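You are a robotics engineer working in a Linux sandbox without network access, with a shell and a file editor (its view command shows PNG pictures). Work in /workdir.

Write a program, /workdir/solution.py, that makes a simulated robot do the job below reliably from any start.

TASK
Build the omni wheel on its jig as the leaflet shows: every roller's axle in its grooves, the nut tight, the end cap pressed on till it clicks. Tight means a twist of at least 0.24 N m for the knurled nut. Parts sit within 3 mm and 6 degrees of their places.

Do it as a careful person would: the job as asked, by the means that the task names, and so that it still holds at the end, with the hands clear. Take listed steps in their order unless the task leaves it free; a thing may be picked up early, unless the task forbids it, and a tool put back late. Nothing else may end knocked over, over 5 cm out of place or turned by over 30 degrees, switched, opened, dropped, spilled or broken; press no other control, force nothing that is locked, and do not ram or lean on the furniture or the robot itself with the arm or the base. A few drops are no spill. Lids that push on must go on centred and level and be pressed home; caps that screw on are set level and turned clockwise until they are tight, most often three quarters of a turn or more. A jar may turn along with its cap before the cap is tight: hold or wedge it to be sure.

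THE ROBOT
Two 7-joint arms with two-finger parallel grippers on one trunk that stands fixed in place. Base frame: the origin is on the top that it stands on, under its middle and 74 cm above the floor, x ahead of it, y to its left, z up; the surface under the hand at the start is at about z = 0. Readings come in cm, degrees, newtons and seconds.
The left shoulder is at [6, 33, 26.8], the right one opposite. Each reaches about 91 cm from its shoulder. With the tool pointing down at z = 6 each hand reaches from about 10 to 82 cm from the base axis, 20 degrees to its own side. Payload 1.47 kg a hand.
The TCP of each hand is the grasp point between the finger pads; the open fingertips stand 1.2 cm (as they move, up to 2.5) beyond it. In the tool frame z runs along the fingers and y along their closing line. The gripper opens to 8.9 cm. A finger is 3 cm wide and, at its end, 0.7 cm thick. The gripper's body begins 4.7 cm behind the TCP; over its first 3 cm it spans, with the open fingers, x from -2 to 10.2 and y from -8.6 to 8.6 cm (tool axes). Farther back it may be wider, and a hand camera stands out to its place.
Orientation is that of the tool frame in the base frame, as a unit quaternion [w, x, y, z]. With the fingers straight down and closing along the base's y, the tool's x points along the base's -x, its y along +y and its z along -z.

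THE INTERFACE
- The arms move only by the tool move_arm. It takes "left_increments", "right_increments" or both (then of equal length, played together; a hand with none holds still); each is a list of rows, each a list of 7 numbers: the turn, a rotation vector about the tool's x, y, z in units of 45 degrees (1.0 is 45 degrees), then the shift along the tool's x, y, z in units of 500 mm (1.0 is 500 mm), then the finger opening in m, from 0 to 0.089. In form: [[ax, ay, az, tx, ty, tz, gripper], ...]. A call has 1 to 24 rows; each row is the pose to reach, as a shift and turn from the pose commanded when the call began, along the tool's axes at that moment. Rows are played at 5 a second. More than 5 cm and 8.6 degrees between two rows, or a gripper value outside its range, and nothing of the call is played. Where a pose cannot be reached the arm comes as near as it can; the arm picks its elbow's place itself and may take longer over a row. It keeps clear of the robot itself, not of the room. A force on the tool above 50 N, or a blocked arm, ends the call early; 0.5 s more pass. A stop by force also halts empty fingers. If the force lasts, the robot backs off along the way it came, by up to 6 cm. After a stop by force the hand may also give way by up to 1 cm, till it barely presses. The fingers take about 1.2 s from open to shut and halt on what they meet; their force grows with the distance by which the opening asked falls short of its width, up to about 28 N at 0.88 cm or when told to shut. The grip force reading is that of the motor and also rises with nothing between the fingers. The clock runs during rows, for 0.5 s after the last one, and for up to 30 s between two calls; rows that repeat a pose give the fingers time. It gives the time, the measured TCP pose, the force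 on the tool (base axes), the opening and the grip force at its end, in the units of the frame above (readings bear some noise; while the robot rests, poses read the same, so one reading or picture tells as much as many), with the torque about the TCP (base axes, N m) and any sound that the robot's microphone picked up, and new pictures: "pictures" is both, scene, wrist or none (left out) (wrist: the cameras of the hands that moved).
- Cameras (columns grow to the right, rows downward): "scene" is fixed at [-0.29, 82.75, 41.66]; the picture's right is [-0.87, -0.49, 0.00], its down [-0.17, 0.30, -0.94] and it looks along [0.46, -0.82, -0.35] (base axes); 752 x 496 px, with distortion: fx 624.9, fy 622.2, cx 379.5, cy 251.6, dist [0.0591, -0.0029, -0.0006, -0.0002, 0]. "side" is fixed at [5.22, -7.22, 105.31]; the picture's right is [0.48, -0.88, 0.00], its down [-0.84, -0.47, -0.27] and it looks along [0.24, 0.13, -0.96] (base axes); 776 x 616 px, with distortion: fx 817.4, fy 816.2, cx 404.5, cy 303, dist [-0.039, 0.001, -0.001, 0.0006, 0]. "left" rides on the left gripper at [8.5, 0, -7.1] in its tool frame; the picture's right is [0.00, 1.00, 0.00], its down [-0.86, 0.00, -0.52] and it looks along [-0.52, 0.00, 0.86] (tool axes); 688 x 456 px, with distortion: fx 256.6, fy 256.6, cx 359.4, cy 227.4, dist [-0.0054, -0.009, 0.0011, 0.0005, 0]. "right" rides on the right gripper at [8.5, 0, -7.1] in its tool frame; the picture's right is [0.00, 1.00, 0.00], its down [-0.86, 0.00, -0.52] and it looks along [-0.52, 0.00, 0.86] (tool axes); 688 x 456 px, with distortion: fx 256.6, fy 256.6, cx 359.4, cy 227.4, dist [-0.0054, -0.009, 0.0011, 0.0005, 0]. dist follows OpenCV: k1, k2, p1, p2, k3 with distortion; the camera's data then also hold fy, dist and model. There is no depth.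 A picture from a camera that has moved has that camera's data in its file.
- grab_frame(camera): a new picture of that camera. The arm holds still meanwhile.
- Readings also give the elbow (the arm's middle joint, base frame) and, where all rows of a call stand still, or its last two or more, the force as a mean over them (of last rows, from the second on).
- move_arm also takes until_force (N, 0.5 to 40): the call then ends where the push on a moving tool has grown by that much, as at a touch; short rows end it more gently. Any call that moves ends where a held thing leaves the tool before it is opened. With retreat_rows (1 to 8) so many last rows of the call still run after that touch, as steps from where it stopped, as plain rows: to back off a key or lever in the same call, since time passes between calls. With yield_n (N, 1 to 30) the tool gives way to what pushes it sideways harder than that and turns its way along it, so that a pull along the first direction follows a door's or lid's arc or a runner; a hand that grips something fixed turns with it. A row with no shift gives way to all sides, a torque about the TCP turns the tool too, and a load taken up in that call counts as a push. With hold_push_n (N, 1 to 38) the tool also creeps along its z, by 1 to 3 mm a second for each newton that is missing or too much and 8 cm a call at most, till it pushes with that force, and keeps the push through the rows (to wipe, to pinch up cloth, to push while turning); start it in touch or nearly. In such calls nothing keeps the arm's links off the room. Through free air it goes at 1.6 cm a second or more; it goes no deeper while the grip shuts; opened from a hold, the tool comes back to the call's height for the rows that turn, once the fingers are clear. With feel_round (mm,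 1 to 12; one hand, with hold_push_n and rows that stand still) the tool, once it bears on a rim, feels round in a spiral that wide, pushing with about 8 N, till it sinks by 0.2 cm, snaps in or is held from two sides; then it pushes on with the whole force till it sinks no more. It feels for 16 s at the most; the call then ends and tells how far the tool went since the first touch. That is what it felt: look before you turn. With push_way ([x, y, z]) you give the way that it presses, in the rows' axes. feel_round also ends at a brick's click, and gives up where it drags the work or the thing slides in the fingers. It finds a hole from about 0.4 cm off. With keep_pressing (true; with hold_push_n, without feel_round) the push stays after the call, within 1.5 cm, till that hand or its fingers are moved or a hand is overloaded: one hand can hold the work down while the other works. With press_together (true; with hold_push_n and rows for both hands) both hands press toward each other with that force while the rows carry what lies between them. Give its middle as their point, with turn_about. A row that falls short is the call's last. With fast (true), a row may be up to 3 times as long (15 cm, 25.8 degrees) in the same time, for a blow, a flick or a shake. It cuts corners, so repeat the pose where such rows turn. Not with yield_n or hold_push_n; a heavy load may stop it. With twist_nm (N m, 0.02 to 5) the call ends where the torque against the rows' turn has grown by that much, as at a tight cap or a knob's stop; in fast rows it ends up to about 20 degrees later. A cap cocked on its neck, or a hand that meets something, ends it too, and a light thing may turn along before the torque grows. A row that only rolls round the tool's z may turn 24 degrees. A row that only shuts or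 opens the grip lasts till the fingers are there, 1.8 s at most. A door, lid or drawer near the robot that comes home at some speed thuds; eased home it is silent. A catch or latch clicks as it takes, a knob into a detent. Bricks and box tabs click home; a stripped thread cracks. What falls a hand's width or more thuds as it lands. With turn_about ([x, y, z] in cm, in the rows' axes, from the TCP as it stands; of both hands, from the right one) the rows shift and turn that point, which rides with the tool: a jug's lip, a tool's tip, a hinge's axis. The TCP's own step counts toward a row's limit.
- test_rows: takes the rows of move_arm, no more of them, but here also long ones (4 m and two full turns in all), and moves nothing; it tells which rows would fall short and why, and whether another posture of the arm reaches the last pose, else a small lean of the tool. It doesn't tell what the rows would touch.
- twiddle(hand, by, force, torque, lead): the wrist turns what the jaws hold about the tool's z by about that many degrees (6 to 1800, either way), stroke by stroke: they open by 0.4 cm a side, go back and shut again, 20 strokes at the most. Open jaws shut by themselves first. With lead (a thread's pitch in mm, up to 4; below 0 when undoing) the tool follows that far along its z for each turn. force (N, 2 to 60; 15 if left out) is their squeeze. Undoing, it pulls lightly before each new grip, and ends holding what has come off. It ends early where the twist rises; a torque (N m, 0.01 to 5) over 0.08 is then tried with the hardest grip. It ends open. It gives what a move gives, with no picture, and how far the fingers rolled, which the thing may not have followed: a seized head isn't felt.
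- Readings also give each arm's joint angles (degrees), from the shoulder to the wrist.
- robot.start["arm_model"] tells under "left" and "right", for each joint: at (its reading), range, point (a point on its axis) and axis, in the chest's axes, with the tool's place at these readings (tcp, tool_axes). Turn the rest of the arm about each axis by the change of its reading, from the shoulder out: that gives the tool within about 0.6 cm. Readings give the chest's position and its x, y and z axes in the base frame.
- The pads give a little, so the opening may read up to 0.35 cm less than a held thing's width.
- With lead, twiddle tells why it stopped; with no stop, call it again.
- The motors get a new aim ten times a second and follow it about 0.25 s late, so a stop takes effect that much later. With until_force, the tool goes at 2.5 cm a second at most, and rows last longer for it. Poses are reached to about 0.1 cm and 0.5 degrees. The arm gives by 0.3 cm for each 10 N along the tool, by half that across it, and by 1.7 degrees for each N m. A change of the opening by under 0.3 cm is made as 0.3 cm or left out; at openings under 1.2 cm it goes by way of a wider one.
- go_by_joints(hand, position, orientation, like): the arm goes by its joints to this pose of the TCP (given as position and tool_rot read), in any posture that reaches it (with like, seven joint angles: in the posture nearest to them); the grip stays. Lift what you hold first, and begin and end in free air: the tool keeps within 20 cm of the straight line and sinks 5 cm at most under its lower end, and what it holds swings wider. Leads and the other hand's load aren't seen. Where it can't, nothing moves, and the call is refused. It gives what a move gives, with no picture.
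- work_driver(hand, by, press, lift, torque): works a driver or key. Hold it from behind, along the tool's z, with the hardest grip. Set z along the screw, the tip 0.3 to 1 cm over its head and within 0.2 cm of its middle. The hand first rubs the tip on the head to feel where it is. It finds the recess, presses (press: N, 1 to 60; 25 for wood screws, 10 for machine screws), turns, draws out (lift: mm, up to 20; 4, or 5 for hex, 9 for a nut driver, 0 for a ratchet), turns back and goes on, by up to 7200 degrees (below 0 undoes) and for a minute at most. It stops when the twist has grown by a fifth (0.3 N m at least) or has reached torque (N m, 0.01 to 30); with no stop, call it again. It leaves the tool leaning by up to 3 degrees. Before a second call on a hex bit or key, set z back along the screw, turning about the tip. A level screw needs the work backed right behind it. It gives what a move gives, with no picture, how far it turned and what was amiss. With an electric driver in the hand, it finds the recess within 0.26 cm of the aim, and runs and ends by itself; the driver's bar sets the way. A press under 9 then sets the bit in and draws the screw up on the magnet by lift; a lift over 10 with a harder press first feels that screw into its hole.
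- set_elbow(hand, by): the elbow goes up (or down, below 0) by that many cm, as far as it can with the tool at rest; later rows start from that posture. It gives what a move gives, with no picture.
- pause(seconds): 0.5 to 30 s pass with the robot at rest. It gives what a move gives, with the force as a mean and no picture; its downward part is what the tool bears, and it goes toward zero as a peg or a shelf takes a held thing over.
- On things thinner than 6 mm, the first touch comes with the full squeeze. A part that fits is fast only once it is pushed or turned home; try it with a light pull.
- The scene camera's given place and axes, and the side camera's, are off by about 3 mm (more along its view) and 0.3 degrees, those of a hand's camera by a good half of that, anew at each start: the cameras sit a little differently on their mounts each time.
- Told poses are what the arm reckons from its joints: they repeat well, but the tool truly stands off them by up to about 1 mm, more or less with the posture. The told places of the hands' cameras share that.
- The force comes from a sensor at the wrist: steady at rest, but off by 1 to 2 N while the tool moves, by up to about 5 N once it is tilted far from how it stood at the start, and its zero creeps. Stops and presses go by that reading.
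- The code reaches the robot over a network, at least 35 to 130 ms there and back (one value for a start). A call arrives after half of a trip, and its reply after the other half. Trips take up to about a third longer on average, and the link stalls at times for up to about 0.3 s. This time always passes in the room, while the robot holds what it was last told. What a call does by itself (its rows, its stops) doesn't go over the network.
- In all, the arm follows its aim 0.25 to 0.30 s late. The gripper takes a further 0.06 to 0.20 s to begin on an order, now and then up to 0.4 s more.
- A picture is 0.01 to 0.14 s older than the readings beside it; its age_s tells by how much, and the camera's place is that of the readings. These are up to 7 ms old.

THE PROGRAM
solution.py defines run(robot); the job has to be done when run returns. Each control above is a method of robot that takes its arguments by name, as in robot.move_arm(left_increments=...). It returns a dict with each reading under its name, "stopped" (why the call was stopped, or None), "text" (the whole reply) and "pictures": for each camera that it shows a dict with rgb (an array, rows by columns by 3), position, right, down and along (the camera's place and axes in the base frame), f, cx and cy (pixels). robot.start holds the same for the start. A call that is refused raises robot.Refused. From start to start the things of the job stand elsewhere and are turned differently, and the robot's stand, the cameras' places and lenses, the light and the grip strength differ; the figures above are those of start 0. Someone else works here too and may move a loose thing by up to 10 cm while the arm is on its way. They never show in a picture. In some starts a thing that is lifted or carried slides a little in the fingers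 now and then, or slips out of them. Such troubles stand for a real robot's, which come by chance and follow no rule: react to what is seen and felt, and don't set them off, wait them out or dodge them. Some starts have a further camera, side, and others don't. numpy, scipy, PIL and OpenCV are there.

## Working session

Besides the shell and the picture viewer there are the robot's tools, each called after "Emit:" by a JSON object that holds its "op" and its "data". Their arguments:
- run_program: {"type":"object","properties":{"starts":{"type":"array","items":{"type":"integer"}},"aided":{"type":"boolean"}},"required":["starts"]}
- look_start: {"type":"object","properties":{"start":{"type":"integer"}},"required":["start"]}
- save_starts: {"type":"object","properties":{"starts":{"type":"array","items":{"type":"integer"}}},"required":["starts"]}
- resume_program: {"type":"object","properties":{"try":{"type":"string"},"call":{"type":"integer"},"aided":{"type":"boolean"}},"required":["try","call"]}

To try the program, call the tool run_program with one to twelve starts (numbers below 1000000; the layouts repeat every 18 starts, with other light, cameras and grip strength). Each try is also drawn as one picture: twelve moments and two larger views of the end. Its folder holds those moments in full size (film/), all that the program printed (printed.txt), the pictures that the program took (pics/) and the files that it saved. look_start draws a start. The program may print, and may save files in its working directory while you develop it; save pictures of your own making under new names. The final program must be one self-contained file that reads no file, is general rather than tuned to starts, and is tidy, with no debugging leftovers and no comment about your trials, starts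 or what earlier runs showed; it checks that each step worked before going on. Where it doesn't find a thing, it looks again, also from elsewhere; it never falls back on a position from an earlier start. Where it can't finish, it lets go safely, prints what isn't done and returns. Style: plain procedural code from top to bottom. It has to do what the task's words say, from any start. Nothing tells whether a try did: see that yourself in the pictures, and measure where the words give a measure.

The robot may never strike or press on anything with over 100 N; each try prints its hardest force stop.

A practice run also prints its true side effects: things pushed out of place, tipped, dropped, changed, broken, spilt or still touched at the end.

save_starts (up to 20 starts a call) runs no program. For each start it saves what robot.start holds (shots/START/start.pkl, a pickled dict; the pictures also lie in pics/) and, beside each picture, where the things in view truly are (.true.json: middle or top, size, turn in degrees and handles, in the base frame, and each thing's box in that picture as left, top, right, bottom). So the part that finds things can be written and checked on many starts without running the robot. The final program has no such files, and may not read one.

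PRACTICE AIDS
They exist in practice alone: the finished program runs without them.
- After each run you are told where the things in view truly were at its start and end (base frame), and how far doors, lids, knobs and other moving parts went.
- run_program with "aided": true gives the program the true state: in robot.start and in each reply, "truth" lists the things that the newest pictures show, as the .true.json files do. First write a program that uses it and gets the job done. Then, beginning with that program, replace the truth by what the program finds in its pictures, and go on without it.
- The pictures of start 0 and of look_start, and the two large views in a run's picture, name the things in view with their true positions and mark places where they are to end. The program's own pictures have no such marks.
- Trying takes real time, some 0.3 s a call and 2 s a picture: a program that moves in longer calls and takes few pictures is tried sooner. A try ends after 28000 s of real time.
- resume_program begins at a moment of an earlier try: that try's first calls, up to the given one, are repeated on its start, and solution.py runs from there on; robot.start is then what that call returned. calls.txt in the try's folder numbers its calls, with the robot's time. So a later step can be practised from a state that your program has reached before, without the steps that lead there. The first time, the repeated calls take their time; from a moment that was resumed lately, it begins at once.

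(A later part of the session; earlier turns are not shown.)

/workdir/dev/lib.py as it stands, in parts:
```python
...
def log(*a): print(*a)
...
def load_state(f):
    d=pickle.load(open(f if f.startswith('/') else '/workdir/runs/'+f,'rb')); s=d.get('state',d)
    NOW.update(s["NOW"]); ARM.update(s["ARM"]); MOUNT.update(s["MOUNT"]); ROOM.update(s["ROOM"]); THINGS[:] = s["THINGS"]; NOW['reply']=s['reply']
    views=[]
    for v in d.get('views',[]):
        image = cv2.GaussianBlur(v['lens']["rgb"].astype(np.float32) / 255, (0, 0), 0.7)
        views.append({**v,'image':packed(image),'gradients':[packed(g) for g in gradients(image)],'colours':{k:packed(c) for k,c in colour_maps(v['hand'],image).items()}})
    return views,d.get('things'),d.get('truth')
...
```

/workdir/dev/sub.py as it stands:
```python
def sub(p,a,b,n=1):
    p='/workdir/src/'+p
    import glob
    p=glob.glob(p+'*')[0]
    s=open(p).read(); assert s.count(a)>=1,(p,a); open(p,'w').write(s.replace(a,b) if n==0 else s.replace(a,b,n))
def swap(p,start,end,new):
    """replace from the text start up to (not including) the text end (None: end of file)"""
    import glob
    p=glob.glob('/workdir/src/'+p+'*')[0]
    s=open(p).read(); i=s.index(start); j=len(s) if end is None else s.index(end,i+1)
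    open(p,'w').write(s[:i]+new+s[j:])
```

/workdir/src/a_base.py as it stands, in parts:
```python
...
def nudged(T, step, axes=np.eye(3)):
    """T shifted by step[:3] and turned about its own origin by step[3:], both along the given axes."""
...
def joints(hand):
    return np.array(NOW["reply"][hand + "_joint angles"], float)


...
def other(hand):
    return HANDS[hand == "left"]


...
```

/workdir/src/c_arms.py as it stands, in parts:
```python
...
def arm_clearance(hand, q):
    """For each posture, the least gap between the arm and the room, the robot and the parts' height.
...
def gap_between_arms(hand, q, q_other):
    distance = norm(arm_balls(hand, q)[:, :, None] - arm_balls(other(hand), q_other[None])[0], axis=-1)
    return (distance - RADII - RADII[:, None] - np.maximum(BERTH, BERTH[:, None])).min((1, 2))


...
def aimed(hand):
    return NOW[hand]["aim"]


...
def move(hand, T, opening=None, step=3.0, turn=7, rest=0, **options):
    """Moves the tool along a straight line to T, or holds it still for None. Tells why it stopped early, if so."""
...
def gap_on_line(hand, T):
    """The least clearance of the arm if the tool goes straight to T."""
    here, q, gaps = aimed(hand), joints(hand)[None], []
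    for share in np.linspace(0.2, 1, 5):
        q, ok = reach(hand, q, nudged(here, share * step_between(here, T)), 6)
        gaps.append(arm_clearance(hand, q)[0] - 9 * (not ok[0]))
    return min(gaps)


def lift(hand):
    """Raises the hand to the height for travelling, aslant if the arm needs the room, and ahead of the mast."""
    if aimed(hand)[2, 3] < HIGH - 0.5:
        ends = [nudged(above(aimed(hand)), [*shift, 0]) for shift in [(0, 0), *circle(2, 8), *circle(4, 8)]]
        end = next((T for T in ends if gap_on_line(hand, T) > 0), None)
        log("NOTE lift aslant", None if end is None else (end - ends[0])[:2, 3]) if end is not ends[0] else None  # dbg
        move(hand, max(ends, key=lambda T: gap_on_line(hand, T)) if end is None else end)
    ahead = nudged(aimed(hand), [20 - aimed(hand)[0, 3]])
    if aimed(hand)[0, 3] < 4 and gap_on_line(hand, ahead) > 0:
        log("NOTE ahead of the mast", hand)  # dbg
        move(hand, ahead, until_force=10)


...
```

```bash
cd /workdir && grep -v "spot \[\|detect\|in the way\|move_arm stopped=\|REFUSED\|making room\|detour\|ahead of" runs/049_start247/log.txt | cut -c1-210 | sed -n 2,60p
```

```text
[140 t326 r211] handed False
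[170 t442 r446]   grip [-0.    0.01  0.01 -0.04 -0.04 -0.01] merit 0.81 0 | true-est [ 0.1  -0.03  0.03] dyaw -0.3 tilt 0
[172 t448 r449]   set down [ 0.03 -0.05  0.03  0.04 -0.09  0.14] F [1.1, -0.5, 0.3] M [0.05, 0.16, 0.0] w 4.75
[175 t452 r452] plan outer spider (43.43 -31.83 0.00 y53.6 t0.0) cost 8 right (array([ 0. , -0. ,  2.5]), array([45.,  0.,  0.]), 6.44, '')
[177 t456 r454] park: no way left 1 [ 11.   36.5  96.9 120.2 -38.9  69.8   0.4]
[177 t456 r454] park: no way left 2 [ 11.   36.5  96.9 120.2 -38.9  69.8   0.4]
[181 t463 r459] pick (43.43 -31.83 0.00 y53.6 t0.0) -> (43.43 -31.84 0.00 y53.7 t0.0) merit 0.90 | true-est [-0.03 -0.06  0.06] dyaw 0.3 tilt 0
[184 t468 r462] gripped F [-0.7, 0.2, 0.7] M [-0.02, -0.08, 0.0] w 4.75 28.1 [-0.03 -0.06  0.03 -0.01  0.16 -0.05]
[189 t480 r471]       go_by_joints stopped=stopped (right hand): the held thing left the tool; the commanded pose is now the measured one | heard: thud | stopped (right hand): the held thing left the tool; the 
[189 t480 r471]       aim right [ -0.41  -1.64 -10.27 -20.91  -0.63   0.63]
[189 t480 r471] handed False
[189 t480 r472] LOST outer spider (37.59 -15.64 31.73 y-87.9 t110.9)
[196 t497 r492] accept outer spider (31.67 -2.85 1.00 y74.2 t0.0) 1.05
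[196 t497 r492] checkpoint step1
[196 t497 r493] plan outer spider (31.67 -2.85 1.00 y74.2 t0.0) cost 13 right (array([0. , 0. , 2.5]), array([135.,   0.,   0.]), 6.44, '')
[203 t516 r504] pick (31.67 -2.85 1.00 y74.2 t0.0) -> (31.66 -2.95 0.86 y74.2 t4.6) merit 0.69 | true-est [0.02 0.02 0.  ] dyaw -0.2 tilt 5
[206 t522 r508] gripped F [-0.7, 0.1, 0.6] M [-0.05, -0.11, 0.02] w 4.75 27.8 [ 0.01 -0.    0.05  0.03 -0.15 -0.11]
[211 t535 r518]   grip [-0.    0.02 -0.04 -0.2  -0.05  0.04] merit 0.86 0 | true-est [ 0.   -0.04 -0.02] dyaw -0.1 tilt 0
[213 t540 r522]   set down [ 0.04 -0.01  0.02  0.06  0.13  0.03] F [-0.5, 0.0, 1.1] M [0.01, -0.1, 0.0] w 4.75
[216 t544 r525] checkpoint aside
[216 t544 r525]   turn in seat left hub 0 cost 8 gap 1.75
[216 t544 r525]   turn in seat right hub 0 cost 2 gap 1.75
[216 t544 r525] plan hub (36.58 -0.72 0.00 y27.1 t0.0) cost 8 right (array([ 0. , -0. ,  5.3]), array([180.,   0.,   0.]), 3.77, '')
[218 t549 r528]       aim right [ 0.06 -0.16  0.04 -0.11 -0.03 -0.12]
[223 t555 r533] pick (36.58 -0.72 0.00 y27.1 t0.0) -> (36.54 -0.63 0.00 y29.8 t0.0) merit 0.66 | true-est [ 0.06  0.03 -0.03] dyaw -0.8 tilt 0
[226 t561 r536] gripped F [-1.1, 0.0, 0.8] M [-0.03, -0.19, 0.0] w 2.20 26.3 [-0.07 -0.01  0.04 -0.14  0.08 -0.1 ]
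[228 t564 r539]   turn in seat right hub 0 cost 2 gap 2.00
[231 t570 r545]   grip [ 0.1  -0.01 -0.   -0.32  2.86  3.32] merit 0.65 0 | true-est [0.04 0.1  0.02] dyaw 3.2 tilt 0
[231 t570 r545]   wheel [-0.02  0.01 -0.  ] top [-0.02  0.01 -0.  ] 
[234 t573 r549]   grip [ 0.   -0.    0.01  0.17  0.44  2.47] merit 0.72 0 | true-est [ 0.02  0.21 -0.04] dyaw 5.3 tilt 3
[234 t573 r549]   wheel [ 0.    0.02 -0.  ] top [ 0.    0.02 -0.  ] 
[236 t576 r551]   miss [-0.01  0.06  0.03 -0.03  0.04  0.05]
[237 t578 r552]   lowered to 1.24 True F [-0.7, 1.0, -1.1] M [0.04, -0.1, 0.0] w 2.20
[238 t578 r553]   grip [-0.01 -0.01  0.01  0.07  0.06  0.96] merit 0.69 0 | true-est [0.02 0.21 0.04] dyaw 7.0 tilt 3
[239 t580 r556]   push to 1.20 F [-2.2, -0.5, 4.3] M [-0.1, -0.04, -0.01] w 2.20
[240 t582 r556]   lowered to 1.20 True F [-1.0, 0.2, 0.8] M [-0.09, -0.06, -0.01] w 2.20
[241 t582 r558]   grip [ 0.   -0.    0.    0.04  0.06  0.22] merit 0.67 0 | true-est [ 0.02  0.2  -0.03] dyaw 7.2 tilt 3
[242 t588 r562]   wiggle to 0.86 F [-0.2, -1.4, 3.6] M [-0.04, -0.1, -0.11] w 2.20
[243 t589 r563]   lowered to 0.84 True F [-0.3, -0.4, 0.8] M [0.01, -0.15, -0.11] w 2.20
[244 t589 r564]   grip [-0.01  0.    0.   -0.02 -0.09  0.24] merit 0.69 0 | true-est [0.06 0.23 0.03] dyaw 6.7 tilt 3
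[245 t602 r574]   feel to 0.08 F [-0.2, 0.3, 1.4] M [0.16, -0.07, -0.14] w 2.20
[246 t603 r575]   lowered to 0.07 True F [-0.7, -0.1, 1.4] M [0.08, -0.11, -0.11] w 2.20
[253 t610 r580]   wheel [ 0.   -0.02 -0.  ] top [ 0.   -0.02 -0.  ] 
[253 t610 r581]   placed [-0.06  0.04  0.    0.32  0.07  1.82] merit 0.68 | true-est [ 0.05  0.03 -0.03] dyaw 2.1 tilt 0
[253 t610 r581] checkpoint step2
[253 t610 r581]   turn in seat left inner spider 0 cost 40 gap -0.06
[253 t610 r581]   turn in seat right inner spider 0 cost 32 gap -0.06
[253 t610 r581] plan inner spider (-3.11 -12.39 0.00 y55.2 t0.0) cost 21 left (array([0. , 0. , 2.8]), array([-0.,  0.,  0.]), 6.44, '')
[261 t635 r596] pick (-3.11 -12.39 0.00 y55.2 t0.0) -> (-3.10 -12.44 0.00 y55.4 t0.0) merit 0.81 | true-est [ 0.1  -0.06 -0.03] dyaw -0.4 tilt 0
[264 t641 r599] gripped F [1.4, -0.2, 1.0] M [-0.01, 0.22, 0.02] w 4.80 28.0 [ 0.05 -0.03  0.    0.1   0.05 -0.13]
[267 t647 r602] LOST inner spider (1.89 -12.46 19.99 y-124.8 t179.8)
[270 t654 r608]       NOTE posture go_by_joints left [ -81.7   85.6  143.4  127.6  -47.   125.8 -117.1] gap 10.2 asked [-55. 101. 155. 123. -50. 148. -95.]
[271 t656 r609]       aim right [ 0.09 -0.12 -0.03 -0.05 -0.12 -0.22]
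[274 t661 r612]       aim right [ 0.01  0.15 -0.03  0.   -0.12  0.  ]
[304 t758 r717] accept inner spider (-3.07 -12.62 -0.00 y55.2 t0.0) 0.96
[304 t758 r717] checkpoint step2
[304 t758 r717]   turn in seat left inner spider 0 cost 34 gap -0.06
[304 t758 r717]   turn in seat right inner spider 0 cost 35 gap -0.06
[304 t758 r718] plan inner spider (-3.07 -12.62 -0.00 y55.2 t0.0) cost 40 left (array([-0. , -0. ,  2.8]), array([-90.,   0.,   0.]), 5.64, '')
```

```bash
cd /workdir && cat > /tmp/e.py <<'EOF'
exec(open('dev/sub.py').read())
sub('c_', '''        gaps.append(arm_clearance(hand, q)[0] - 9 * (not ok[0]))
''', '''        gap = min(arm_clearance(hand, q)[0], gap_between_arms(hand, q, joints(other(hand)))[0])
        gaps.append(gap - 9 * (not ok[0]))
''')
sub('c_', '''    ahead = nudged(aimed(hand), [20 - aimed(hand)[0, 3]])
    if aimed(hand)[0, 3] < 4 and gap_on_line(hand, ahead) > 0:
        log("NOTE ahead of the mast", hand)  # dbg
        move(hand, ahead, until_force=10)
''', '''    x, y, _ = aimed(hand)[:3, 3]
    if x < 4:
        end = max((nudged(aimed(hand), [20 - x, share * y]) for share in (0, -0.3, -0.6, -1, -1.5, 0.3)),
                  key=lambda T: min(1.5, gap_on_line(hand, T)))
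        log("NOTE ahead of the mast", hand, end[:3, 3], gap_on_line(hand, end))  # dbg
        if gap_on_line(hand, end) > -1:
            move(hand, end, step=1.5)
''')
sub('c_', 'for share in np.linspace(0.2, 1, 5):', 'for share in np.linspace(0.125, 1, 8):')
EOF
python3 /tmp/e.py; cat > dev/t31.py <<'EOF'
exec(open('/workdir/dev/lib.py').read())
load_state('048_start247/d139_grooves.pkl')
hand='left'
x,y,_=aimed(hand)[:3,3]
print(x,y,gap_between_arms(hand,joints(hand)[None],joints('right')))
for share in (0, -0.3, -0.6, -1, -1.5, 0.3):
    print(share,gap_on_line(hand,nudged(aimed(hand), [20 - x, share * y])))
EOF
python3 dev/t31.py; grep -v "spot \[\|detect\|in the way\|move_arm stopped=stopped\|REFUSED\|making room\|detour" runs/049_start247/log.txt | cut -c1-210 | awk -F'[][ ]' '$2>=264' | head -40
```

```text
-3.1145346958671474 -12.388874143037036 [0.81]
0 -2.9673822916143577
-0.3 -1.5158000708761388
-0.6 -0.3285441443575077
-1 1.0942182990533333
-1.5 2.2866310920387254
0.3 -5.533059878679101
[264 t641 r599] gripped F [1.4, -0.2, 1.0] M [-0.01, 0.22, 0.02] w 4.80 28.0 [ 0.05 -0.03  0.    0.1   0.05 -0.13]
[266 t644 r601] NOTE ahead of the mast left
[267 t647 r602]       move_arm stopped=None | left hand out of reach, approached as far as the arm can: row 2 (row 2: the arm would meet the other arm; short by 0.7 cm and 0.0 degrees)
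[267 t647 r602] LOST inner spider (1.89 -12.46 19.99 y-124.8 t179.8)
[267 t647 r602] NOTE ahead of the mast left
[268 t647 r603]       move_arm stopped=None | left hand out of reach, approached as far as the arm can: row 1 (row 1: the arm would meet the other arm; short by 2.6 cm and 0.0 degrees)
[268 t647 r605] NOTE ahead of the mast left
[269 t650 r606]       move_arm stopped=None | left hand out of reach, approached as far as the arm can: row 1 (row 1: the arm would meet the other arm; short by 2.6 cm and 0.0 degrees)
[270 t654 r608]       NOTE posture go_by_joints left [ -81.7   85.6  143.4  127.6  -47.   125.8 -117.1] gap 10.2 asked [-55. 101. 155. 123. -50. 148. -95.]
[271 t656 r609]       aim right [ 0.09 -0.12 -0.03 -0.05 -0.12 -0.22]
[274 t661 r612]       aim right [ 0.01  0.15 -0.03  0.   -0.12  0.  ]
[304 t758 r717] accept inner spider (-3.07 -12.62 -0.00 y55.2 t0.0) 0.96
[304 t758 r717] checkpoint step2
[304 t758 r717]   turn in seat left inner spider 0 cost 34 gap -0.06
[304 t758 r717]   turn in seat right inner spider 0 cost 35 gap -0.06
[304 t758 r718] plan inner spider (-3.07 -12.62 -0.00 y55.2 t0.0) cost 40 left (array([-0. , -0. ,  2.8]), array([-90.,   0.,   0.]), 5.64, '')
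[309 t780 r729] pick (-3.07 -12.62 -0.00 y55.2 t0.0) -> (-3.12 -12.54 -0.00 y55.1 t0.0) merit 0.83 | true-est [ 0.02 -0.06 -0.02] dyaw -0.1 tilt 0
[312 t786 r733] gripped F [1.4, 0.0, 1.0] M [-0.01, 0.19, 0.02] w 4.80 27.9 [ 0.   -0.04  0.04  0.08 -0.14  0.05]
[314 t789 r735] NOTE ahead of the mast left
[316 t799 r746]   grip [-0.04  0.03 -0.02  0.08  0.02  0.06] merit 0.79 0 | true-est [ 0.02 -0.09 -0.02] dyaw -0.2 tilt 0
[316 t799 r746]   grooves 0.81 of 36
[316 t799 r747]   turn in seat left inner spider 0 cost 32 gap -0.04
[319 t804 r752]   grip [-0.   -0.   -0.    0.07 -0.13 -0.1 ] merit 0.76 0 | true-est [0.01 0.01 0.03] dyaw -0.0 tilt 0
[319 t804 r752]   wheel [-0.02 -0.02  0.  ] top [-0.02 -0.02  0.75] | true-est [ 0.06  0.   -0.03] dyaw 1.3 tilt 0
[322 t808 r756]   grip [ 0.    0.   -0.    0.01  0.04  0.07] merit 0.75 0 | true-est [ 0.05 -0.03 -0.02] dyaw -0.4 tilt 0
[322 t808 r756]   wheel [ 0.01 -0.   -0.  ] top [ 0.01 -0.    0.27] | true-est [ 0.05  0.01 -0.03] dyaw 1.1 tilt 0
[324 t810 r758]   miss [-0.01  0.02  0.01  0.05  0.11  0.1 ]
[325 t812 r760]   lowered to 3.97 True F [1.0, 0.2, -0.5] M [-0.05, 0.15, 0.02] w 4.80
[326 t812 r761]   grip [ 0.    0.   -0.   -0.07  0.05 -0.02] merit 0.74 0 | true-est [ 0.06 -0.07 -0.  ] dyaw 0.1 tilt 0
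[327 t814 r764]   push to 2.32 F [1.0, 0.3, -0.1] M [-0.07, 0.14, 0.02] w 4.80
[328 t816 r765]   lowered to 1.25 False F [0.9, 0.2, -0.5] M [-0.03, 0.14, 0.02] w 4.80
[329 t820 r769]   lowered to -0.15 False F [1.1, -0.1, -0.5] M [-0.02, 0.17, 0.01] w 4.80
[336 t827 r774]   wheel [0.04 0.01 0.  ] top [0.04 0.01 0.23] | true-est [ 0.01 -0.01 -0.03] dyaw -0.2 tilt 0
[336 t827 r775]   placed [-0.01  0.01  0.01 -0.09  0.15 -0.23] merit 0.75 | true-est [ 0.02  0.01 -0.03] dyaw 0.1 tilt 0
```

```bash
cd /workdir && rm -rf /tmp/src_bak10 && cp -r src /tmp/src_bak10 && cat dev/final.sh && cat dev/build.sh && diff -r /tmp/src_bak9 src
```

```text
#!/bin/bash
cd /workdir
cat src/*.py | grep -v '# dbg' > solution.py
python3 -m py_compile solution.py && wc -l solution.py
#!/bin/bash
# build.sh [resume.pkl] [extra.py]
cd /workdir
cat src/*.py dev/hooks.py > solution.py
if [ -n "$1" ]; then echo "RESUME = '/workdir/$1'" >> solution.py; else echo "RESUME = None" >> solution.py; fi
if [ -n "$2" ]; then cat $2 >> solution.py; fi
python3 -m py_compile solution.py && wc -l solution.py
diff -r /tmp/src_bak9/c_arms.py src/c_arms.py
121a122
>     cost += np.maximum(0, -60 - chain[0][:, 1]) / 3  # the upper arm far back
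169c170
<     for share in np.linspace(0.2, 1, 5):
---
>     for share in np.linspace(0.125, 1, 8):
171c172,173
<         gaps.append(arm_clearance(hand, q)[0] - 9 * (not ok[0]))
---
>         gap = min(arm_clearance(hand, q)[0], gap_between_arms(hand, q, joints(other(hand)))[0])
>         gaps.append(gap - 9 * (not ok[0]))
176c178
<     """Raises the hand to the height for travelling: straight up, or aslant if the arm needs the room."""
---
>     """Raises the hand to the height for travelling, aslant if the arm needs the room, and ahead of the mast."""
181a184,190
>     x, y, _ = aimed(hand)[:3, 3]
>     if x < 4:
>         end = max((nudged(aimed(hand), [20 - x, share * y]) for share in (0, -0.3, -0.6, -1, -1.5, 0.3)),
>                   key=lambda T: min(1.5, gap_on_line(hand, T)))
>         log("NOTE ahead of the mast", hand, end[:3, 3], gap_on_line(hand, end))  # dbg
>         if gap_on_line(hand, end) > -1:
>             move(hand, end, step=1.5)
diff -r /tmp/src_bak9/g_pick.py src/g_pick.py
90a91,96
> def plain_grip(kind, yaw):
>     """The tool's pose on a part for a grip straight from above."""
>     closed, height, beyond, _ = GRIPS[kind]
>     return pose([0, 0, height], yaw) @ DOWN @ pose([0, 0, beyond - fingertip(closed)])
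> 
> 
248a255,299
> 
> 
> def lacks_grooves(hand):
>     """Whether the held spider shows a smooth face where its grooves should be: it has fallen upside down."""
>     thing, view = NOW[hand]["thing"], look(hand)
>     kind, merit = thing["kind"], check_grip(hand, view)
>     pairs = visible_edges(thing, view, [])
>     x, y = np.sort(abs(put(pose(yaw=GRIPS[kind][3][0]), pairs[0])[:, :2]), 1).T
>     rims = (abs(x - 2.85) < 0.25) & (abs(y - SEAT) < 0.3) & (pairs[0, :, 2] > shape(kind)["high"][2] - 0.15)
>     draw("grooves", [thing], [view])  # dbg
>     if merit < SURE or not rims.any():
>         return False
>     miss, found = nearest_edges(view, COLOUR[kind], *edges_in_picture(view, thing["pose"], pairs[:, rims])[:2], 2)
>     log("  grooves %.2f of %d" % (np.mean(found & (abs(miss) < 1.1)), rims.sum()))  # dbg
>     return np.mean(found & (abs(miss) < 1.1)) < 0.3
> 
> 
> def hand_over(giver):
>     """Turns the held spider over: the other hand takes it from the far side. Tells whether that hand has it."""
>     taker, thing = other(giver), NOW[giver]["thing"]
>     closed, _, _, yaws = GRIPS[thing["kind"]]
>     held = NOW[giver]["held"] @ pose([0, 0, shape(thing["kind"])["high"][2] - 0.1], yaws[0], roll=180)
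>     meeting = pose([38, 0, 42], roll=90 if giver == "left" else -90) @ pose(yaw=90)
>     crosswise = [G for yaw in yaws for G in [plain_grip(thing["kind"], yaw)] if abs((held @ G)[1, 1]) < 0.8]
>     grasp = min(crosswise, key=lambda G: postures(taker, [meeting @ held @ G])[1].min(initial=1000))
>     T = meeting @ held @ grasp
>     if not (park(taker) and swing_to(giver, backed(meeting, 14)) and swing_to(taker, backed(T, 14))):
>         return False
>     if not (move(giver, meeting) or move(taker, backed(T, HOVER), closed + 1.6)) and holds(giver):
>         seen, view = {**thing, "pose": tool(giver) @ held}, look(taker)
>         fit([[seen]], [view], [0.3, 0.3, 0.3, 2, 2, 2])
>         log("  hand-over", step_between(tool(giver) @ held, seen["pose"]), "merit %.2f" % agreement(seen, [view]), versus(seen))  # dbg
>         draw("over", [seen], [view])  # dbg
>         T = seen["pose"] @ grasp
>         if agreement(seen, [view]) > SURE and not move(taker, backed(T, 2.5)):
>             move(taker, T, step=0.3, until_force=5)
>         log("  there", step_between(T, tool(taker)), forces(taker))  # dbg
>         if norm((tool(taker) - T)[:3, 3]) < 0.3:
>             grip(taker, closed - 1.1)
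>             log("  gripped", forces(taker), forces(giver))  # dbg
>             NOW[taker].update(thing=thing, held=inv(grasp), closed=closed, origin=NOW[giver]["origin"])
>             let_go(giver if holds(taker) else taker)
>     for hand in HANDS:
>         move(hand, backed(aimed(hand), 10))
>     return bool(NOW[taker]["thing"])
diff -r /tmp/src_bak9/z_run.py src/z_run.py
61,62c61
<     closed, height, beyond, yaws = GRIPS[kind]
<     plain = inv(pose([0, 0, height], yaws[0]) @ DOWN @ pose([0, 0, beyond - fingertip(closed)]))
---
>     plain = inv(plain_grip(kind, GRIPS[kind][3][0]))
65c64,70
<     if hand:
---
>     if hand and kind in ("inner spider", "middle spider") and lacks_grooves(hand):
>         print(f"The {kind} is upside down; turning it over.")
>         if hand_over(hand):
>             build_in(other(hand), step)
>         else:
>             set_down(hand)
>     elif hand:
```

```bash
cd /workdir && cat dev/x_flip2.py; dev/build.sh runs/048_start247/d139_grooves.pkl dev/x_flip2.py; cat dev/hooks.py | head -120
```

```text
_build_wheel = build_wheel
def build_wheel():
    hand = "left"
    lift(hand)
    ok = hand_over(hand)
    log("handed", ok)
    set_down(other(hand) if ok else hand)
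    for kind in ("outer spider",):
        for _ in range(8):
            hand = take_one(loose(kind), {})
            if hand: break
        ok = hand_over(hand)
        log("handed", ok)
        set_down(other(hand) if ok else hand)
    ORDER[2:] = []
    _build_wheel()
2026 solution.py
# ---- dev hooks
import pickle, time, os
np.set_printoptions(precision=2, suppress=True, linewidth=220)
_LOG = open("log.txt", "w")
_N = [0]
_JOINTS = open("joints.txt", "w")
_TRUTH = [[]]
_T0 = time.time()
_NAMES = {'drive hub': 'hub', 'clamp washer': 'washer', 'knurled nut': 'nut', 'end cap': 'cap', 'roller holder': 'tray', 'washer rest': 'rest'}
_MID = {'hub': 4.53, 'inner spider': .825, 'middle spider': 1.46, 'outer spider': .44, 'washer': .2, 'nut': .7, 'cap': .8, 'roller': 0}
def log(*a):
    print("[%d t%.0f r%.0f]" % (_N[0], NOW["reply"].get("clock", 0), time.time() - _T0), *a, file=_LOG, flush=True)
def describe(t):
    T = t["pose"]
    return "(%.2f %.2f %.2f y%.1f t%.1f)" % (*T[:3, 3], yaw_of(T), math.degrees(math.asin(np.clip(T[2, 0], -1, 1))) if t["kind"] == "roller" else math.degrees(math.acos(np.clip(T[2, 2], -1, 1))))
def versus(t):
    ts = [u for u in _TRUTH[0] if _NAMES.get(u["name"], u["name"]) == t["kind"]]
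    if not ts: return ""
    c = put(t["pose"], [0, 0, _MID[t["kind"]]])
    u = min(ts, key=lambda u: norm(c - u["centre"]))
    return "| true-est %s dyaw %.1f tilt %s" % (u["centre"] - c, (u["yaw"] - yaw_of(t["pose"]) + 45) % 90 - 45, u.get("tilt"))
def forces(h):
    return "F %s M %s w %.2f" % (NOW["reply"][h + "_force"], NOW["reply"][h + "_wrist_torque"], width(h))
def draw(name, things, views):
    ims = []
    for v in views:
        pts = [project(v, put(t["pose"], visible_edges(t, v, THINGS)[0])) for t in things]
        al = np.vstack(pts + [np.zeros((0, 2))])
        if not len(al): al = np.array([[0, 0], [688, 456.]])
        lo, hi = al.min(0), al.max(0); mid = (lo + hi) / 2; s = 600 / max(130, max(hi - lo) + 30)
        A = np.array([[s, 0, 300 - s * mid[0]], [0, s, 300 - s * mid[1]]])
        im = cv2.warpAffine((255 * (v["lens"]["rgb"][..., ::-1] / 255.) ** .65).astype(np.uint8), A, (600, 600), flags=cv2.INTER_CUBIC)
        for k, P in enumerate(pts):
            for p in P: cv2.circle(im, tuple(np.round((p * s + A[:, 2]) * 8).astype(int)), 7, (0, 255, 0) if k == 0 else (0, 255, 255), -1, 16, 3)
        cv2.putText(im, "%d %s" % (_N[0], name), (5, 20), 0, .6, (0, 0, 255), 2)
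        ims.append(im)
    for k, im in enumerate(ims): cv2.imwrite("d%03d_%s%d.jpg" % (_N[0], name, k), im)
    pickle.dump({"views": [{k: v[k] for k in ("hand", "tool", "opening", "lens")} for v in views], "things": things, "state": _state(), "truth": _TRUTH[0]}, open("d%03d_%s.pkl" % (_N[0], name), "wb"))
def _state():
    return {"NOW": {k: v for k, v in NOW.items() if k not in ("robot", "reply", "heard")}, "reply": {k: v for k, v in NOW["reply"].items() if k != "pictures"}, "ARM": ARM, "MOUNT": MOUNT, "ROOM": ROOM, "THINGS": THINGS, "N": _N[0]}
def checkpoint(name):
    log("checkpoint", name)
    pickle.dump(_state(), open("c%03d.pkl" % _N[0], "wb"))
def restore():
    if not RESUME: return False
    s = pickle.load(open(RESUME, "rb")); s = s.get("state", s)
    NOW.update(s["NOW"]); ARM.update(s["ARM"]); MOUNT.update(s["MOUNT"]); ROOM.update(s["ROOM"]); THINGS[:] = s["THINGS"]; _N[0] = s["N"]
    NOW["reply"] = s["reply"]
    for h in HANDS: NOW[h].setdefault("aim", tool(h))
    for t, step in zip(built()[1:], ORDER): t.setdefault("step", step)
    return True
def _extra(r):
    return " | ".join(l for l in r["text"].splitlines() if not l.startswith(("clock", "left_", "right_", "chest", "left joints", "right joints", "head pan")))
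_call = call
def call(name, **a):
    try:
        r = _call(name, **a)
    except NOW["robot"].Refused as e:
        _N[0] += REFUSED_COUNTS
        log("      REFUSED", name, str(e)[:200])
        raise
    _N[0] += 1
    ex = _extra(r)
    if "leaflet" in ROOM:
        h = a.get("hand") or ("left" if "left_increments" in a else "right")
        gap = arm_clearance(h, joints(h)[None])[0]
        off = abs(joints(h) - a["like"]).max() if "like" in a else 0
        print(_N[0], name, h, *joints(h), "gap %.1f off %.0f" % (gap, off), "LEANT" * ("leant" in ex), file=_JOINTS, flush=True)
        if gap < 0.3 or off > 25 or "leant" in ex:
            log("      NOTE posture", name, h, joints(h), "gap %.1f" % gap, "asked", np.round(a.get("like", [])))
    if ex or r["stopped"]:
        log("      %s stopped=%s | %s" % (name, r["stopped"], ex[:500]))
    return r
REFUSED_COUNTS = 0
def look(hand):
    r = NOW["robot"].grab_frame(camera=hand)
    _N[0] += 1
    _TRUTH[0] = r.get("truth", [])
    return make_view(hand, r["pictures"][hand])
_survey, _load_cameras = survey, load_cameras
def survey(): restore() or _survey()
def load_cameras(start): RESUME or _load_cameras(start)
```

```bash
cd /workdir && cat src/z_run.py src/c_arms.py
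```

```text
# ---------------------------------------------------------------- the job

ORDER = [("hub", 0), ("inner spider", 0), *[("roller", k) for k in range(4)], ("middle spider", 0),
         *[("roller", k) for k in range(4, 8)], ("outer spider", 0), ("washer", 0), ("nut", 0), ("cap", 0)]


def in_the_way(thing):
    """Whether a loose part would lie on or under the wheel, or so near to it that it could hardly be gripped."""
    wheel = finished_wheel()
    if thing["kind"] == "hub" or apart(thing, wheel) > 17:
        return False
    if norm(skin(thing)[:, :2] - wheel["pose"][:2, 3], axis=1).min() < 6.7:
        return True
    fixed = [t for t in THINGS if t["kind"] not in GRIPS]
    with_wheel, without = [plan_grasp(thing, things, {})["cost"] for things in (fixed + [wheel], fixed)]
    log("in the way?", thing["kind"], describe(thing), round(with_wheel), round(without))  # dbg
    return with_wheel > without + 20


def take_one(things, handicap):
    """Picks up whichever of the things is easiest to get at. Gives the hand that has it, or None."""
    plans = []
    for thing in sorted(things, key=lambda t: apart(t, built()[0]) + 50 * t.get("hard", 0)):
        plans.append(plan_grasp(thing, THINGS, handicap))
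        thing["hard"] = plans[-1]["cost"] > 35
        if not thing["hard"]:
            break
    plan = min(plans, key=lambda option: option["cost"])
    thing, hand = plan["thing"], plan["hand"]
    thing["tries"] = thing.get("tries", 0) + 1
    if not hand:
        tree = cKDTree(skin(thing))
        gaps = [(tree.query(skin(t))[0].min(), k) for k, t in enumerate(loose()) if t is not thing]
        if gaps and min(gaps)[0] < 2 and thing["tries"] < 3:
            loose()[min(gaps)[1]]["in the way"] = True
        else:
            drag_out(thing)
    if not hand or not pick(plan) or (plan["poor"] and not toppled(thing) and shift_aside(hand)):
        return None
    return hand if lift_out(hand) else None


def clear_the_jig():
    """Moves the parts that are in the wheel's way to free spots of the table."""
    for _ in range(12):
        for thing in loose():
            if "in the way" not in thing:
                thing["in the way"] = in_the_way(thing)
        things = [thing for thing in loose() if thing["in the way"] and thing.get("tries", 0) < 5]
        if not things:
            break
        hand = take_one(things, {})
        if hand:
            set_down(hand)
        checkpoint("aside")  # dbg


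def try_step(step):
    """One attempt to fetch a part and build it in, with the hand that can put it in if both reach it."""
    kind, slot = step
    plain = inv(plain_grip(kind, GRIPS[kind][3][0]))
    handicap = {hand: 2 * REGRIP * (turn_in_seat(hand, {"kind": kind}, plain, slot) is None) for hand in HANDS}
    hand = take_one(loose(kind), handicap)
    if hand and kind in ("inner spider", "middle spider") and lacks_grooves(hand):
        print(f"The {kind} is upside down; turning it over.")
        if hand_over(hand):
            build_in(other(hand), step)
        else:
            set_down(hand)
    elif hand:
        build_in(hand, step)


def steps_left():
    return [step for step in ORDER if step not in [thing.get("step") for thing in built()]]


def build_wheel():
    attempts = dict.fromkeys(ORDER, 0)
    while steps_left():
        step = steps_left()[0]
        kind = step[0]
        checkpoint("step%d" % len(built()))  # dbg
        attempts[step] += 1
        if attempts[step] > 24:
            raise RuntimeError(f"the {kind} could not be built in")
        for thing in [thing for thing in loose(kind) if thing.get("tries", 0) > 3]:
            forget(thing)
        if len(known(kind)) < WANTED[kind] and not search(kind) and not loose(kind):
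            raise RuntimeError(f"the {kind} is not to be found")
        clear_the_jig()
        if loose(kind):
            try_step(step)
        if "dropped by" in NOW:  # what fell may have hit the wheel
            check_rollers(NOW.pop("dropped by"))


def run(robot):
    NOW.update(robot=robot, reply=robot.start, heard="")
    for hand in HANDS:
        NOW[hand] = {"opening": 8.9, "offset": np.zeros(3), "thing": None}
        note_aim(hand, tool(hand))
    load_arms(robot.start)
    load_cameras(robot.start)
    try:
        survey()
        log([(t["kind"], describe(t)) for t in THINGS])  # dbg
        build_wheel()
    except (RuntimeError, LookupError, ValueError, robot.Refused) as trouble:
        print("Stopped:", trouble)
    for hand in HANDS:
        if holds(hand):
            set_down(hand)
        park(hand)
    print("Not built in: " + ", ".join(kind for kind, _ in steps_left()) if steps_left() else "The wheel is built.")
# ---------------------------------------------------------------- arms

# Balls that enclose the right arm (the left is its mirror): link, place from the shoulder at zero angles, radius.
LINK_BALLS = np.array([
    [1, 0, 7, 0, 5.2], [1, 0, 7, 8, 5.2], [1, 0, 3.5, 13, 5], [1, 0, 0, 18, 5], [2, 2, 0, 24, 5],
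    [2, 5.25, 0, 29.3, 5.2], [3, 5.25, -8, 29.3, 5.5], [3, 1.5, -7.5, 35, 5.2], [3, -2.5, -4, 41, 4.8],
    [3, -2.5, 0, 46, 4.5], [4, -2.5, -1, 52, 4.3], [4, -2.5, -5, 58, 4], [4, -2.5, -6, 63.5, 4.3],
    [5, -2.5, 0, 63.5, 4.3], [5, -10.1, 0, 62, 4.5], [5, -10.1, 0, 68, 4.3]])
TOOL_BALLS = np.array([[0, 0, -14, 4.3], [0, 0, -8.5, 4], [8.7, 0, -8, 2.3], [5.5, 0, -10.5, 1.5],
                       [-3.5, 0, -10, 2.3], [0, 4.5, -6, 2.2], [0, -4.5, -6, 2.2], [0, 0, 0, 2.5]])
RADII = np.r_[LINK_BALLS[:, 4], TOOL_BALLS[:, 3]]
BERTH = np.r_[np.full(len(RADII) - 3, 2.4), 3.9, 3.9, 2.4]  # what the robot keeps between these and its other arm
HIGH = 20   # height of the TCP at which a hand and its load pass over everything on the table
REAR = -24  # the elbows stay ahead of this x
MAST = (-0.6, 0)  # foot of the robot's camera mast
BOARD = np.array([-0.81, 0, 0.587])  # the way that the leaflet faces


def load_arms(start):
    chest, axes = np.array(start["chest position"], float), np.array(start["chest axes"], float).T
    for hand, told in start["arm_model"].items():
        axis = np.array(told["axis"]) @ axes.T
        ARM[hand] = {"at": np.array(told["at"]), "range": np.array(told["range"]).T,
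                     "point": np.array(told["point"]) @ axes.T + chest, "axis": axis / norm(axis, axis=1)[:, None],
                     "tcp": axes @ told["tcp"] + chest, "tool": axes @ np.array(told["tool_axes"]).T}
        point, axis, tcp, R, _ = [part[0] for part in forward(hand, np.zeros((1, 7)))]
        ARM[hand].update(at=np.zeros(7), point=point, axis=axis, tcp=tcp, tool=R,
                         balls=point[0] + LINK_BALLS[:, 1:4] * [1, 1 if hand == "right" else -1, 1])


def forward(hand, q):
    """Joint points, joint axes, TCP, tool axes and link turns for the postures q (n x 7)."""
    arm, n = ARM[hand], len(q)
    R, shift = np.tile(np.eye(3), (n, 1, 1)), np.zeros((n, 3))
    points, axes, turns = np.empty((n, 7, 3)), np.empty((n, 7, 3)), np.empty((n, 7, 3, 3))
    angles = np.radians(q - arm["at"])[..., None, None]
    for i, (point, (x, y, z)) in enumerate(zip(arm["point"], arm["axis"])):
        points[:, i], axes[:, i] = R @ point + shift, R @ arm["axis"][i]
        K = np.array([[0, -z, y], [z, 0, -x], [-y, x, 0]])
        R = turns[:, i] = R @ (np.eye(3) + np.sin(angles[:, i]) * K + (1 - np.cos(angles[:, i])) * (K @ K))
        shift = points[:, i] - R @ point
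    return points, axes, R @ arm["tcp"] + shift, R @ arm["tool"], turns


def reach(hand, q, T, rounds):
    """Moves the postures q by the least joint motion to the tool pose T; also tells which got there."""
    for _ in range(rounds):
        points, axes, tcp, R, _ = forward(hand, q)
        miss = np.c_[(T[:3, 3] - tcp) / 30, Rotation.from_matrix(T[:3, :3] @ R.transpose(0, 2, 1)).as_rotvec()]
        J = np.concatenate([np.cross(axes, tcp[:, None] - points) / 30, axes], 2)
        dq = np.degrees(J @ np.linalg.solve(J.transpose(0, 2, 1) @ J + 1e-3 * np.eye(6), miss[..., None]))[..., 0]
        q = np.clip(q + dq * np.minimum(1, 25 / (abs(dq).max(1, keepdims=True) + 1e-9)), *ARM[hand]["range"])
    return q, norm(miss, axis=1) < 3e-3


def arm_balls(hand, q):
    points, _, tcp, R, turns = forward(hand, q)
    k = LINK_BALLS[:, 0].astype(int)
    links = points[:, k] + np.einsum("nkij,kj->nki", turns[:, k], ARM[hand]["balls"] - ARM[hand]["point"][k])
    return np.concatenate([links, tcp[:, None] + TOOL_BALLS[:, :3] @ R.transpose(0, 2, 1)], 1)


def rod_distance(points, a, b):
    a, along = np.array(a, float), np.subtract(b, a)
    t = np.clip((points - a) @ along / (along @ along), 0, 1)
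    return norm(points - a - t[..., None] * along, axis=-1)


def room_distance(points):
    """Distance of points from the walls, the unseen room behind, the leaflet, and the mast with its foot and plate."""
    local = put(inv(ROOM["leaflet"]), points)
    board = np.maximum.reduce([local @ BOARD, abs(local[..., 1]) - 21, local[..., 2] - 26.5])
    foot = np.maximum(norm(points[..., :2] - MAST, axis=-1) - 5.0, points[..., 2] - 8)
    plate = abs(points - [-3, 0, 9.7]) - [10, 2.5, 1.4]
    return np.minimum.reduce([board, 20.5 - local[..., 0], points[..., 1] - ROOM["wall"], points[..., 0] - REAR, foot,
                              norm(np.maximum(plate, 0), axis=-1) + np.minimum(plate.max(-1), 0),
                              rod_distance(points, [-1, 0, 11], [-19, 0, 80]) - 2.3])


def arm_clearance(hand, q):
    """For each posture, the least gap between the arm and the room, the robot and the parts' height.
    Down among the parts the gripper is left to gripper_gap()."""
    balls, links = arm_balls(hand, q), len(LINK_BALLS)
    gap = room_distance(balls)
    gap[:, links:] += np.where(balls[:, -1:, 2] < HIGH - 3, 6, 1)
    gap[:, :links] = np.minimum(gap[:, :links], balls[:, :links, 2] - 11)
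    for side in HANDS:
        shoulder, k = ARM[side]["point"][0], 8 * (side == hand)
        column = rod_distance(balls, shoulder * [1, 1, 0], shoulder) - 5.2 - BERTH * (side != hand)
        gap[:, k:] = np.minimum(gap, column)[:, k:]
    gap[:, 12:] = np.minimum(gap[:, 12:], (norm(balls[:, 12:, None] - balls[:, None, :4], axis=-1) - RADII[:4]).min(2))
    return (gap - RADII).min(1)


def gap_between_arms(hand, q, q_other):
    distance = norm(arm_balls(hand, q)[:, :, None] - arm_balls(other(hand), q_other[None])[0], axis=-1)
    return (distance - RADII - RADII[:, None] - np.maximum(BERTH, BERTH[:, None])).min((1, 2))


def posture_cost(hand, q):
    low, high = ARM[hand]["range"]
    slack, gap = np.minimum(q - low, high - q) - [0, 0, 0, 6, 0, 0, 0], arm_clearance(hand, q)
    return ((np.maximum(0, 15 - slack) ** 2).sum(1) / 10 + 3 * np.maximum(0, 5 - gap) ** 2
            + 1000 * ((gap < 0.5) | (slack.min(1) < 3)))


def postures(hand, poses):
    """Chains of postures in which the arm follows the poses, best first, with their costs."""
    aim = poses[0][:3, 3] - ARM[hand]["point"][0]
    bearing = math.degrees(math.atan2(aim[1], aim[0])) * (1 if hand == "right" else -1)
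    seeds = [[bearing + turn, raise_by, -turn * k, 130, -0.3 * turn, 70, roll] for turn in range(-100, 101, 20)
             for raise_by, k in ((-20, 1), (20, 1), (-50, 0.7)) for roll in (-100, 100)]
    first, ok = reach(hand, np.array([joints(hand)] + seeds), poses[0], 24)
    chain = [first[ok]]
    if not ok.any():
        return [], np.zeros(0)
    cost = posture_cost(hand, chain[0])
    for T in poses[1:]:
        q, ok = reach(hand, chain[-1], T, 7)
        chain, cost = chain + [q], np.maximum(cost, posture_cost(hand, q) + 1000 * ~ok)
    cost += (abs(chain[0][:, 2]) + abs(chain[0][:, 4])) / 20 + abs(chain[0] - joints(hand)).sum(1) / 60
    cost += np.maximum(0, -60 - chain[0][:, 1]) / 3  # the upper arm far back
    order = [i for i in np.argsort(cost) if cost[i] < 1000]
    return np.stack(chain, 1)[order], cost[order]


def call(name, **arguments):
    NOW["reply"] = getattr(NOW["robot"], name)(**arguments)
    NOW["heard"] += "".join(line for line in NOW["reply"]["text"].splitlines() if line.startswith("heard"))
    return NOW["reply"]


def aimed(hand):
    return NOW[hand]["aim"]


def note_aim(hand, T):
    """Keeps the pose that the arm has been sent to: rows count from it, and the measured pose scatters round it."""
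    miss = step_between(T, tool(hand))
    log("      aim", hand, miss) if 0.14 < norm(miss[:3]) else None  # dbg
    NOW[hand]["aim"] = T if norm(miss[:3]) < 0.25 and norm(miss[3:]) < 1.5 else tool(hand)


def move(hand, T, opening=None, step=3.0, turn=7, rest=0, **options):
    """Moves the tool along a straight line to T, or holds it still for None. Tells why it stopped early, if so."""
    if opening is not None:
        NOW[hand]["opening"] = opening
    while True:
        here = aimed(hand)
        way = np.zeros(6) if T is None else step_between(here, T, here[:3, :3])
        count = max(1, math.ceil(max(norm(way[:3]) / step, norm(way[3:]) / turn)))
        shares = np.minimum(1, np.arange(1, count + rest + 1) / count)[:24]
        rows = [[*(way[3:] * s / 45), *(way[:3] * s / 50), NOW[hand]["opening"] / 100] for s in shares]
        reply = call("move_arm", **{hand + "_increments": np.array(rows).tolist()}, **options)
        stopped = reply["stopped"] or ("out of reach" if "out of reach" in reply["text"] else None)
        share = put(inv(here), tool(hand)[:3, 3]) @ way[:3] / (way[:3] @ way[:3] + 1e-9) if stopped else shares[-1]
        on_line = "hold_push_n" not in options and (not stopped or "row's line" in stopped)
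        note_aim(hand, nudged(here, share * way, here[:3, :3]) if on_line else tool(hand))
        if stopped or count <= 24 or norm(step_between(here, tool(hand))) < 1:
            return stopped


def grip(hand, opening):
    move(hand, None, opening, rest=2)


def gap_on_line(hand, T):
    """The least clearance of the arm if the tool goes straight to T."""
    here, q, gaps = aimed(hand), joints(hand)[None], []
    for share in np.linspace(0.125, 1, 8):
        q, ok = reach(hand, q, nudged(here, share * step_between(here, T)), 6)
        gap = min(arm_clearance(hand, q)[0], gap_between_arms(hand, q, joints(other(hand)))[0])
        gaps.append(gap - 9 * (not ok[0]))
    return min(gaps)


def lift(hand):
    """Raises the hand to the height for travelling, aslant if the arm needs the room, and ahead of the mast."""
    if aimed(hand)[2, 3] < HIGH - 0.5:
        ends = [nudged(above(aimed(hand)), [*shift, 0]) for shift in [(0, 0), *circle(2, 8), *circle(4, 8)]]
        end = next((T for T in ends if gap_on_line(hand, T) > 0), None)
        log("NOTE lift aslant", None if end is None else (end - ends[0])[:2, 3]) if end is not ends[0] else None  # dbg
        move(hand, max(ends, key=lambda T: gap_on_line(hand, T)) if end is None else end)
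    x, y, _ = aimed(hand)[:3, 3]
    if x < 4:
        end = max((nudged(aimed(hand), [20 - x, share * y]) for share in (0, -0.3, -0.6, -1, -1.5, 0.3)),
                  key=lambda T: min(1.5, gap_on_line(hand, T)))
        log("NOTE ahead of the mast", hand, end[:3, 3], gap_on_line(hand, end))  # dbg
        if gap_on_line(hand, end) > -1:
            move(hand, end, step=1.5)


def way_to(hand, chain):
    """The postures from the present one to the end of a chain, or None if the room or the parts are in the way."""
    way = joints(hand) + np.linspace(0, 1, 21)[:, None] * (chain[0] - joints(hand))
    gap, heights = arm_clearance(hand, way), forward(hand, way)[2][:, 2]
    if gap.min() > min(1, gap[0] - 0.1, gap[-1] - 0.1) and heights.min() > min(HIGH, heights[0]) - 2.5:
        return np.vstack([way, chain[1:]])
    return None


def clear_of_other(hand, way, q_other):
    gap = gap_between_arms(hand, way, q_other)
    return gap.min() > min(0.5, gap[0] - 0.1) and gap[-1] > 0.5


def swing(hand, T, q):
    if NOW[hand]["thing"] and not holds(hand):
        return False
    try:
        call("go_by_joints", hand=hand, position=(T[:3, 3] - NOW[hand]["offset"]).tolist(), like=q.tolist(),
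             orientation=np.roll(Rotation.from_matrix(T[:3, :3]).as_quat(), 1).tolist())
    except NOW["robot"].Refused:
        return False
    note_aim(hand, T)
    return norm(step_between(tool(hand), T)[:3]) < 1


def rest_poses(hand):
    side = 1 if hand == "left" else -1
    return [pose([33, 35 * side, 33]) @ DOWN, pose([30, 33 * side, 66], 0, -40) @ DOWN]


def swing_to(hand, T, passing=None):
    """Goes by the joints to T in the best posture with a clear way there that also clears the other arm's postures."""
    for chain in postures(hand, [T])[0]:
        if arm_clearance(hand, chain)[0] > 1.5 and (passing is None or clear_of_other(other(hand), passing, chain[0])):
            way = way_to(hand, chain)
            if way is not None and clear_of_other(hand, way, joints(other(hand))) and swing(hand, T, chain[0]):
                return True
    return False


def park(hand, passing=None):
    """Takes a hand out of the way; if postures of the other arm are given, out of their way too."""
    if passing is None and any(norm((tool(hand) - T)[:3, 3]) < 2 for T in rest_poses(hand)):
        return True
    lift(hand)
    for attempt in range(3 if passing is None else 1):
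        log("park: no way", hand, attempt, joints(hand)) if attempt else None  # dbg
        if attempt == 2:
            move(hand, above_middle(hand))
        if attempt > 0:
            swing_to(hand, aimed(hand))
        if any(swing_to(hand, T, passing) for T in rest_poses(hand)):
            return True
    return False


def above(T):
    return raised(T, max(0, HIGH - T[2, 3]))


def above_middle(hand):
    """The tool as it is turned now, high over the middle of the table."""
    return nudged(tool(hand), [28, 0, 28] - tool(hand)[:3, 3])


def travel(hand, *poses):
    """Brings the tool over the table to above the first pose, ready to go on through all of them."""
    poses = [above(poses[0]), *poses]
    if not len(postures(hand, poses)[0]):
        return False
    park(other(hand))
    lift(hand)
    for detour in (None, rest_poses(hand)[0], pose([30, 0, 30]) @ DOWN):
        if NOW[hand]["thing"] and not holds(hand):
            break
        if detour is not None:
            log("travel: detour", hand, joints(hand))  # dbg
            if not go_over(hand, [detour]):
                continue
        if go_over(hand, poses):
            return True
    return False


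def go_over(hand, poses):
    """Goes by the joints to the first pose, in a posture that suits the others too; the other arm makes room."""
    ways = [way for chain in postures(hand, poses)[0][:25] for way in [way_to(hand, chain)] if way is not None]
    clear = [way for way in ways if clear_of_other(hand, way, joints(other(hand)))]
    if any(swing(hand, poses[0], way[20]) for way in clear[:4]):
        return True
    log("go over: making room", hand, len(ways), len(clear))  # dbg
    return any(park(other(hand), way) and swing(hand, poses[0], way[20]) for way in ways[:5])
```

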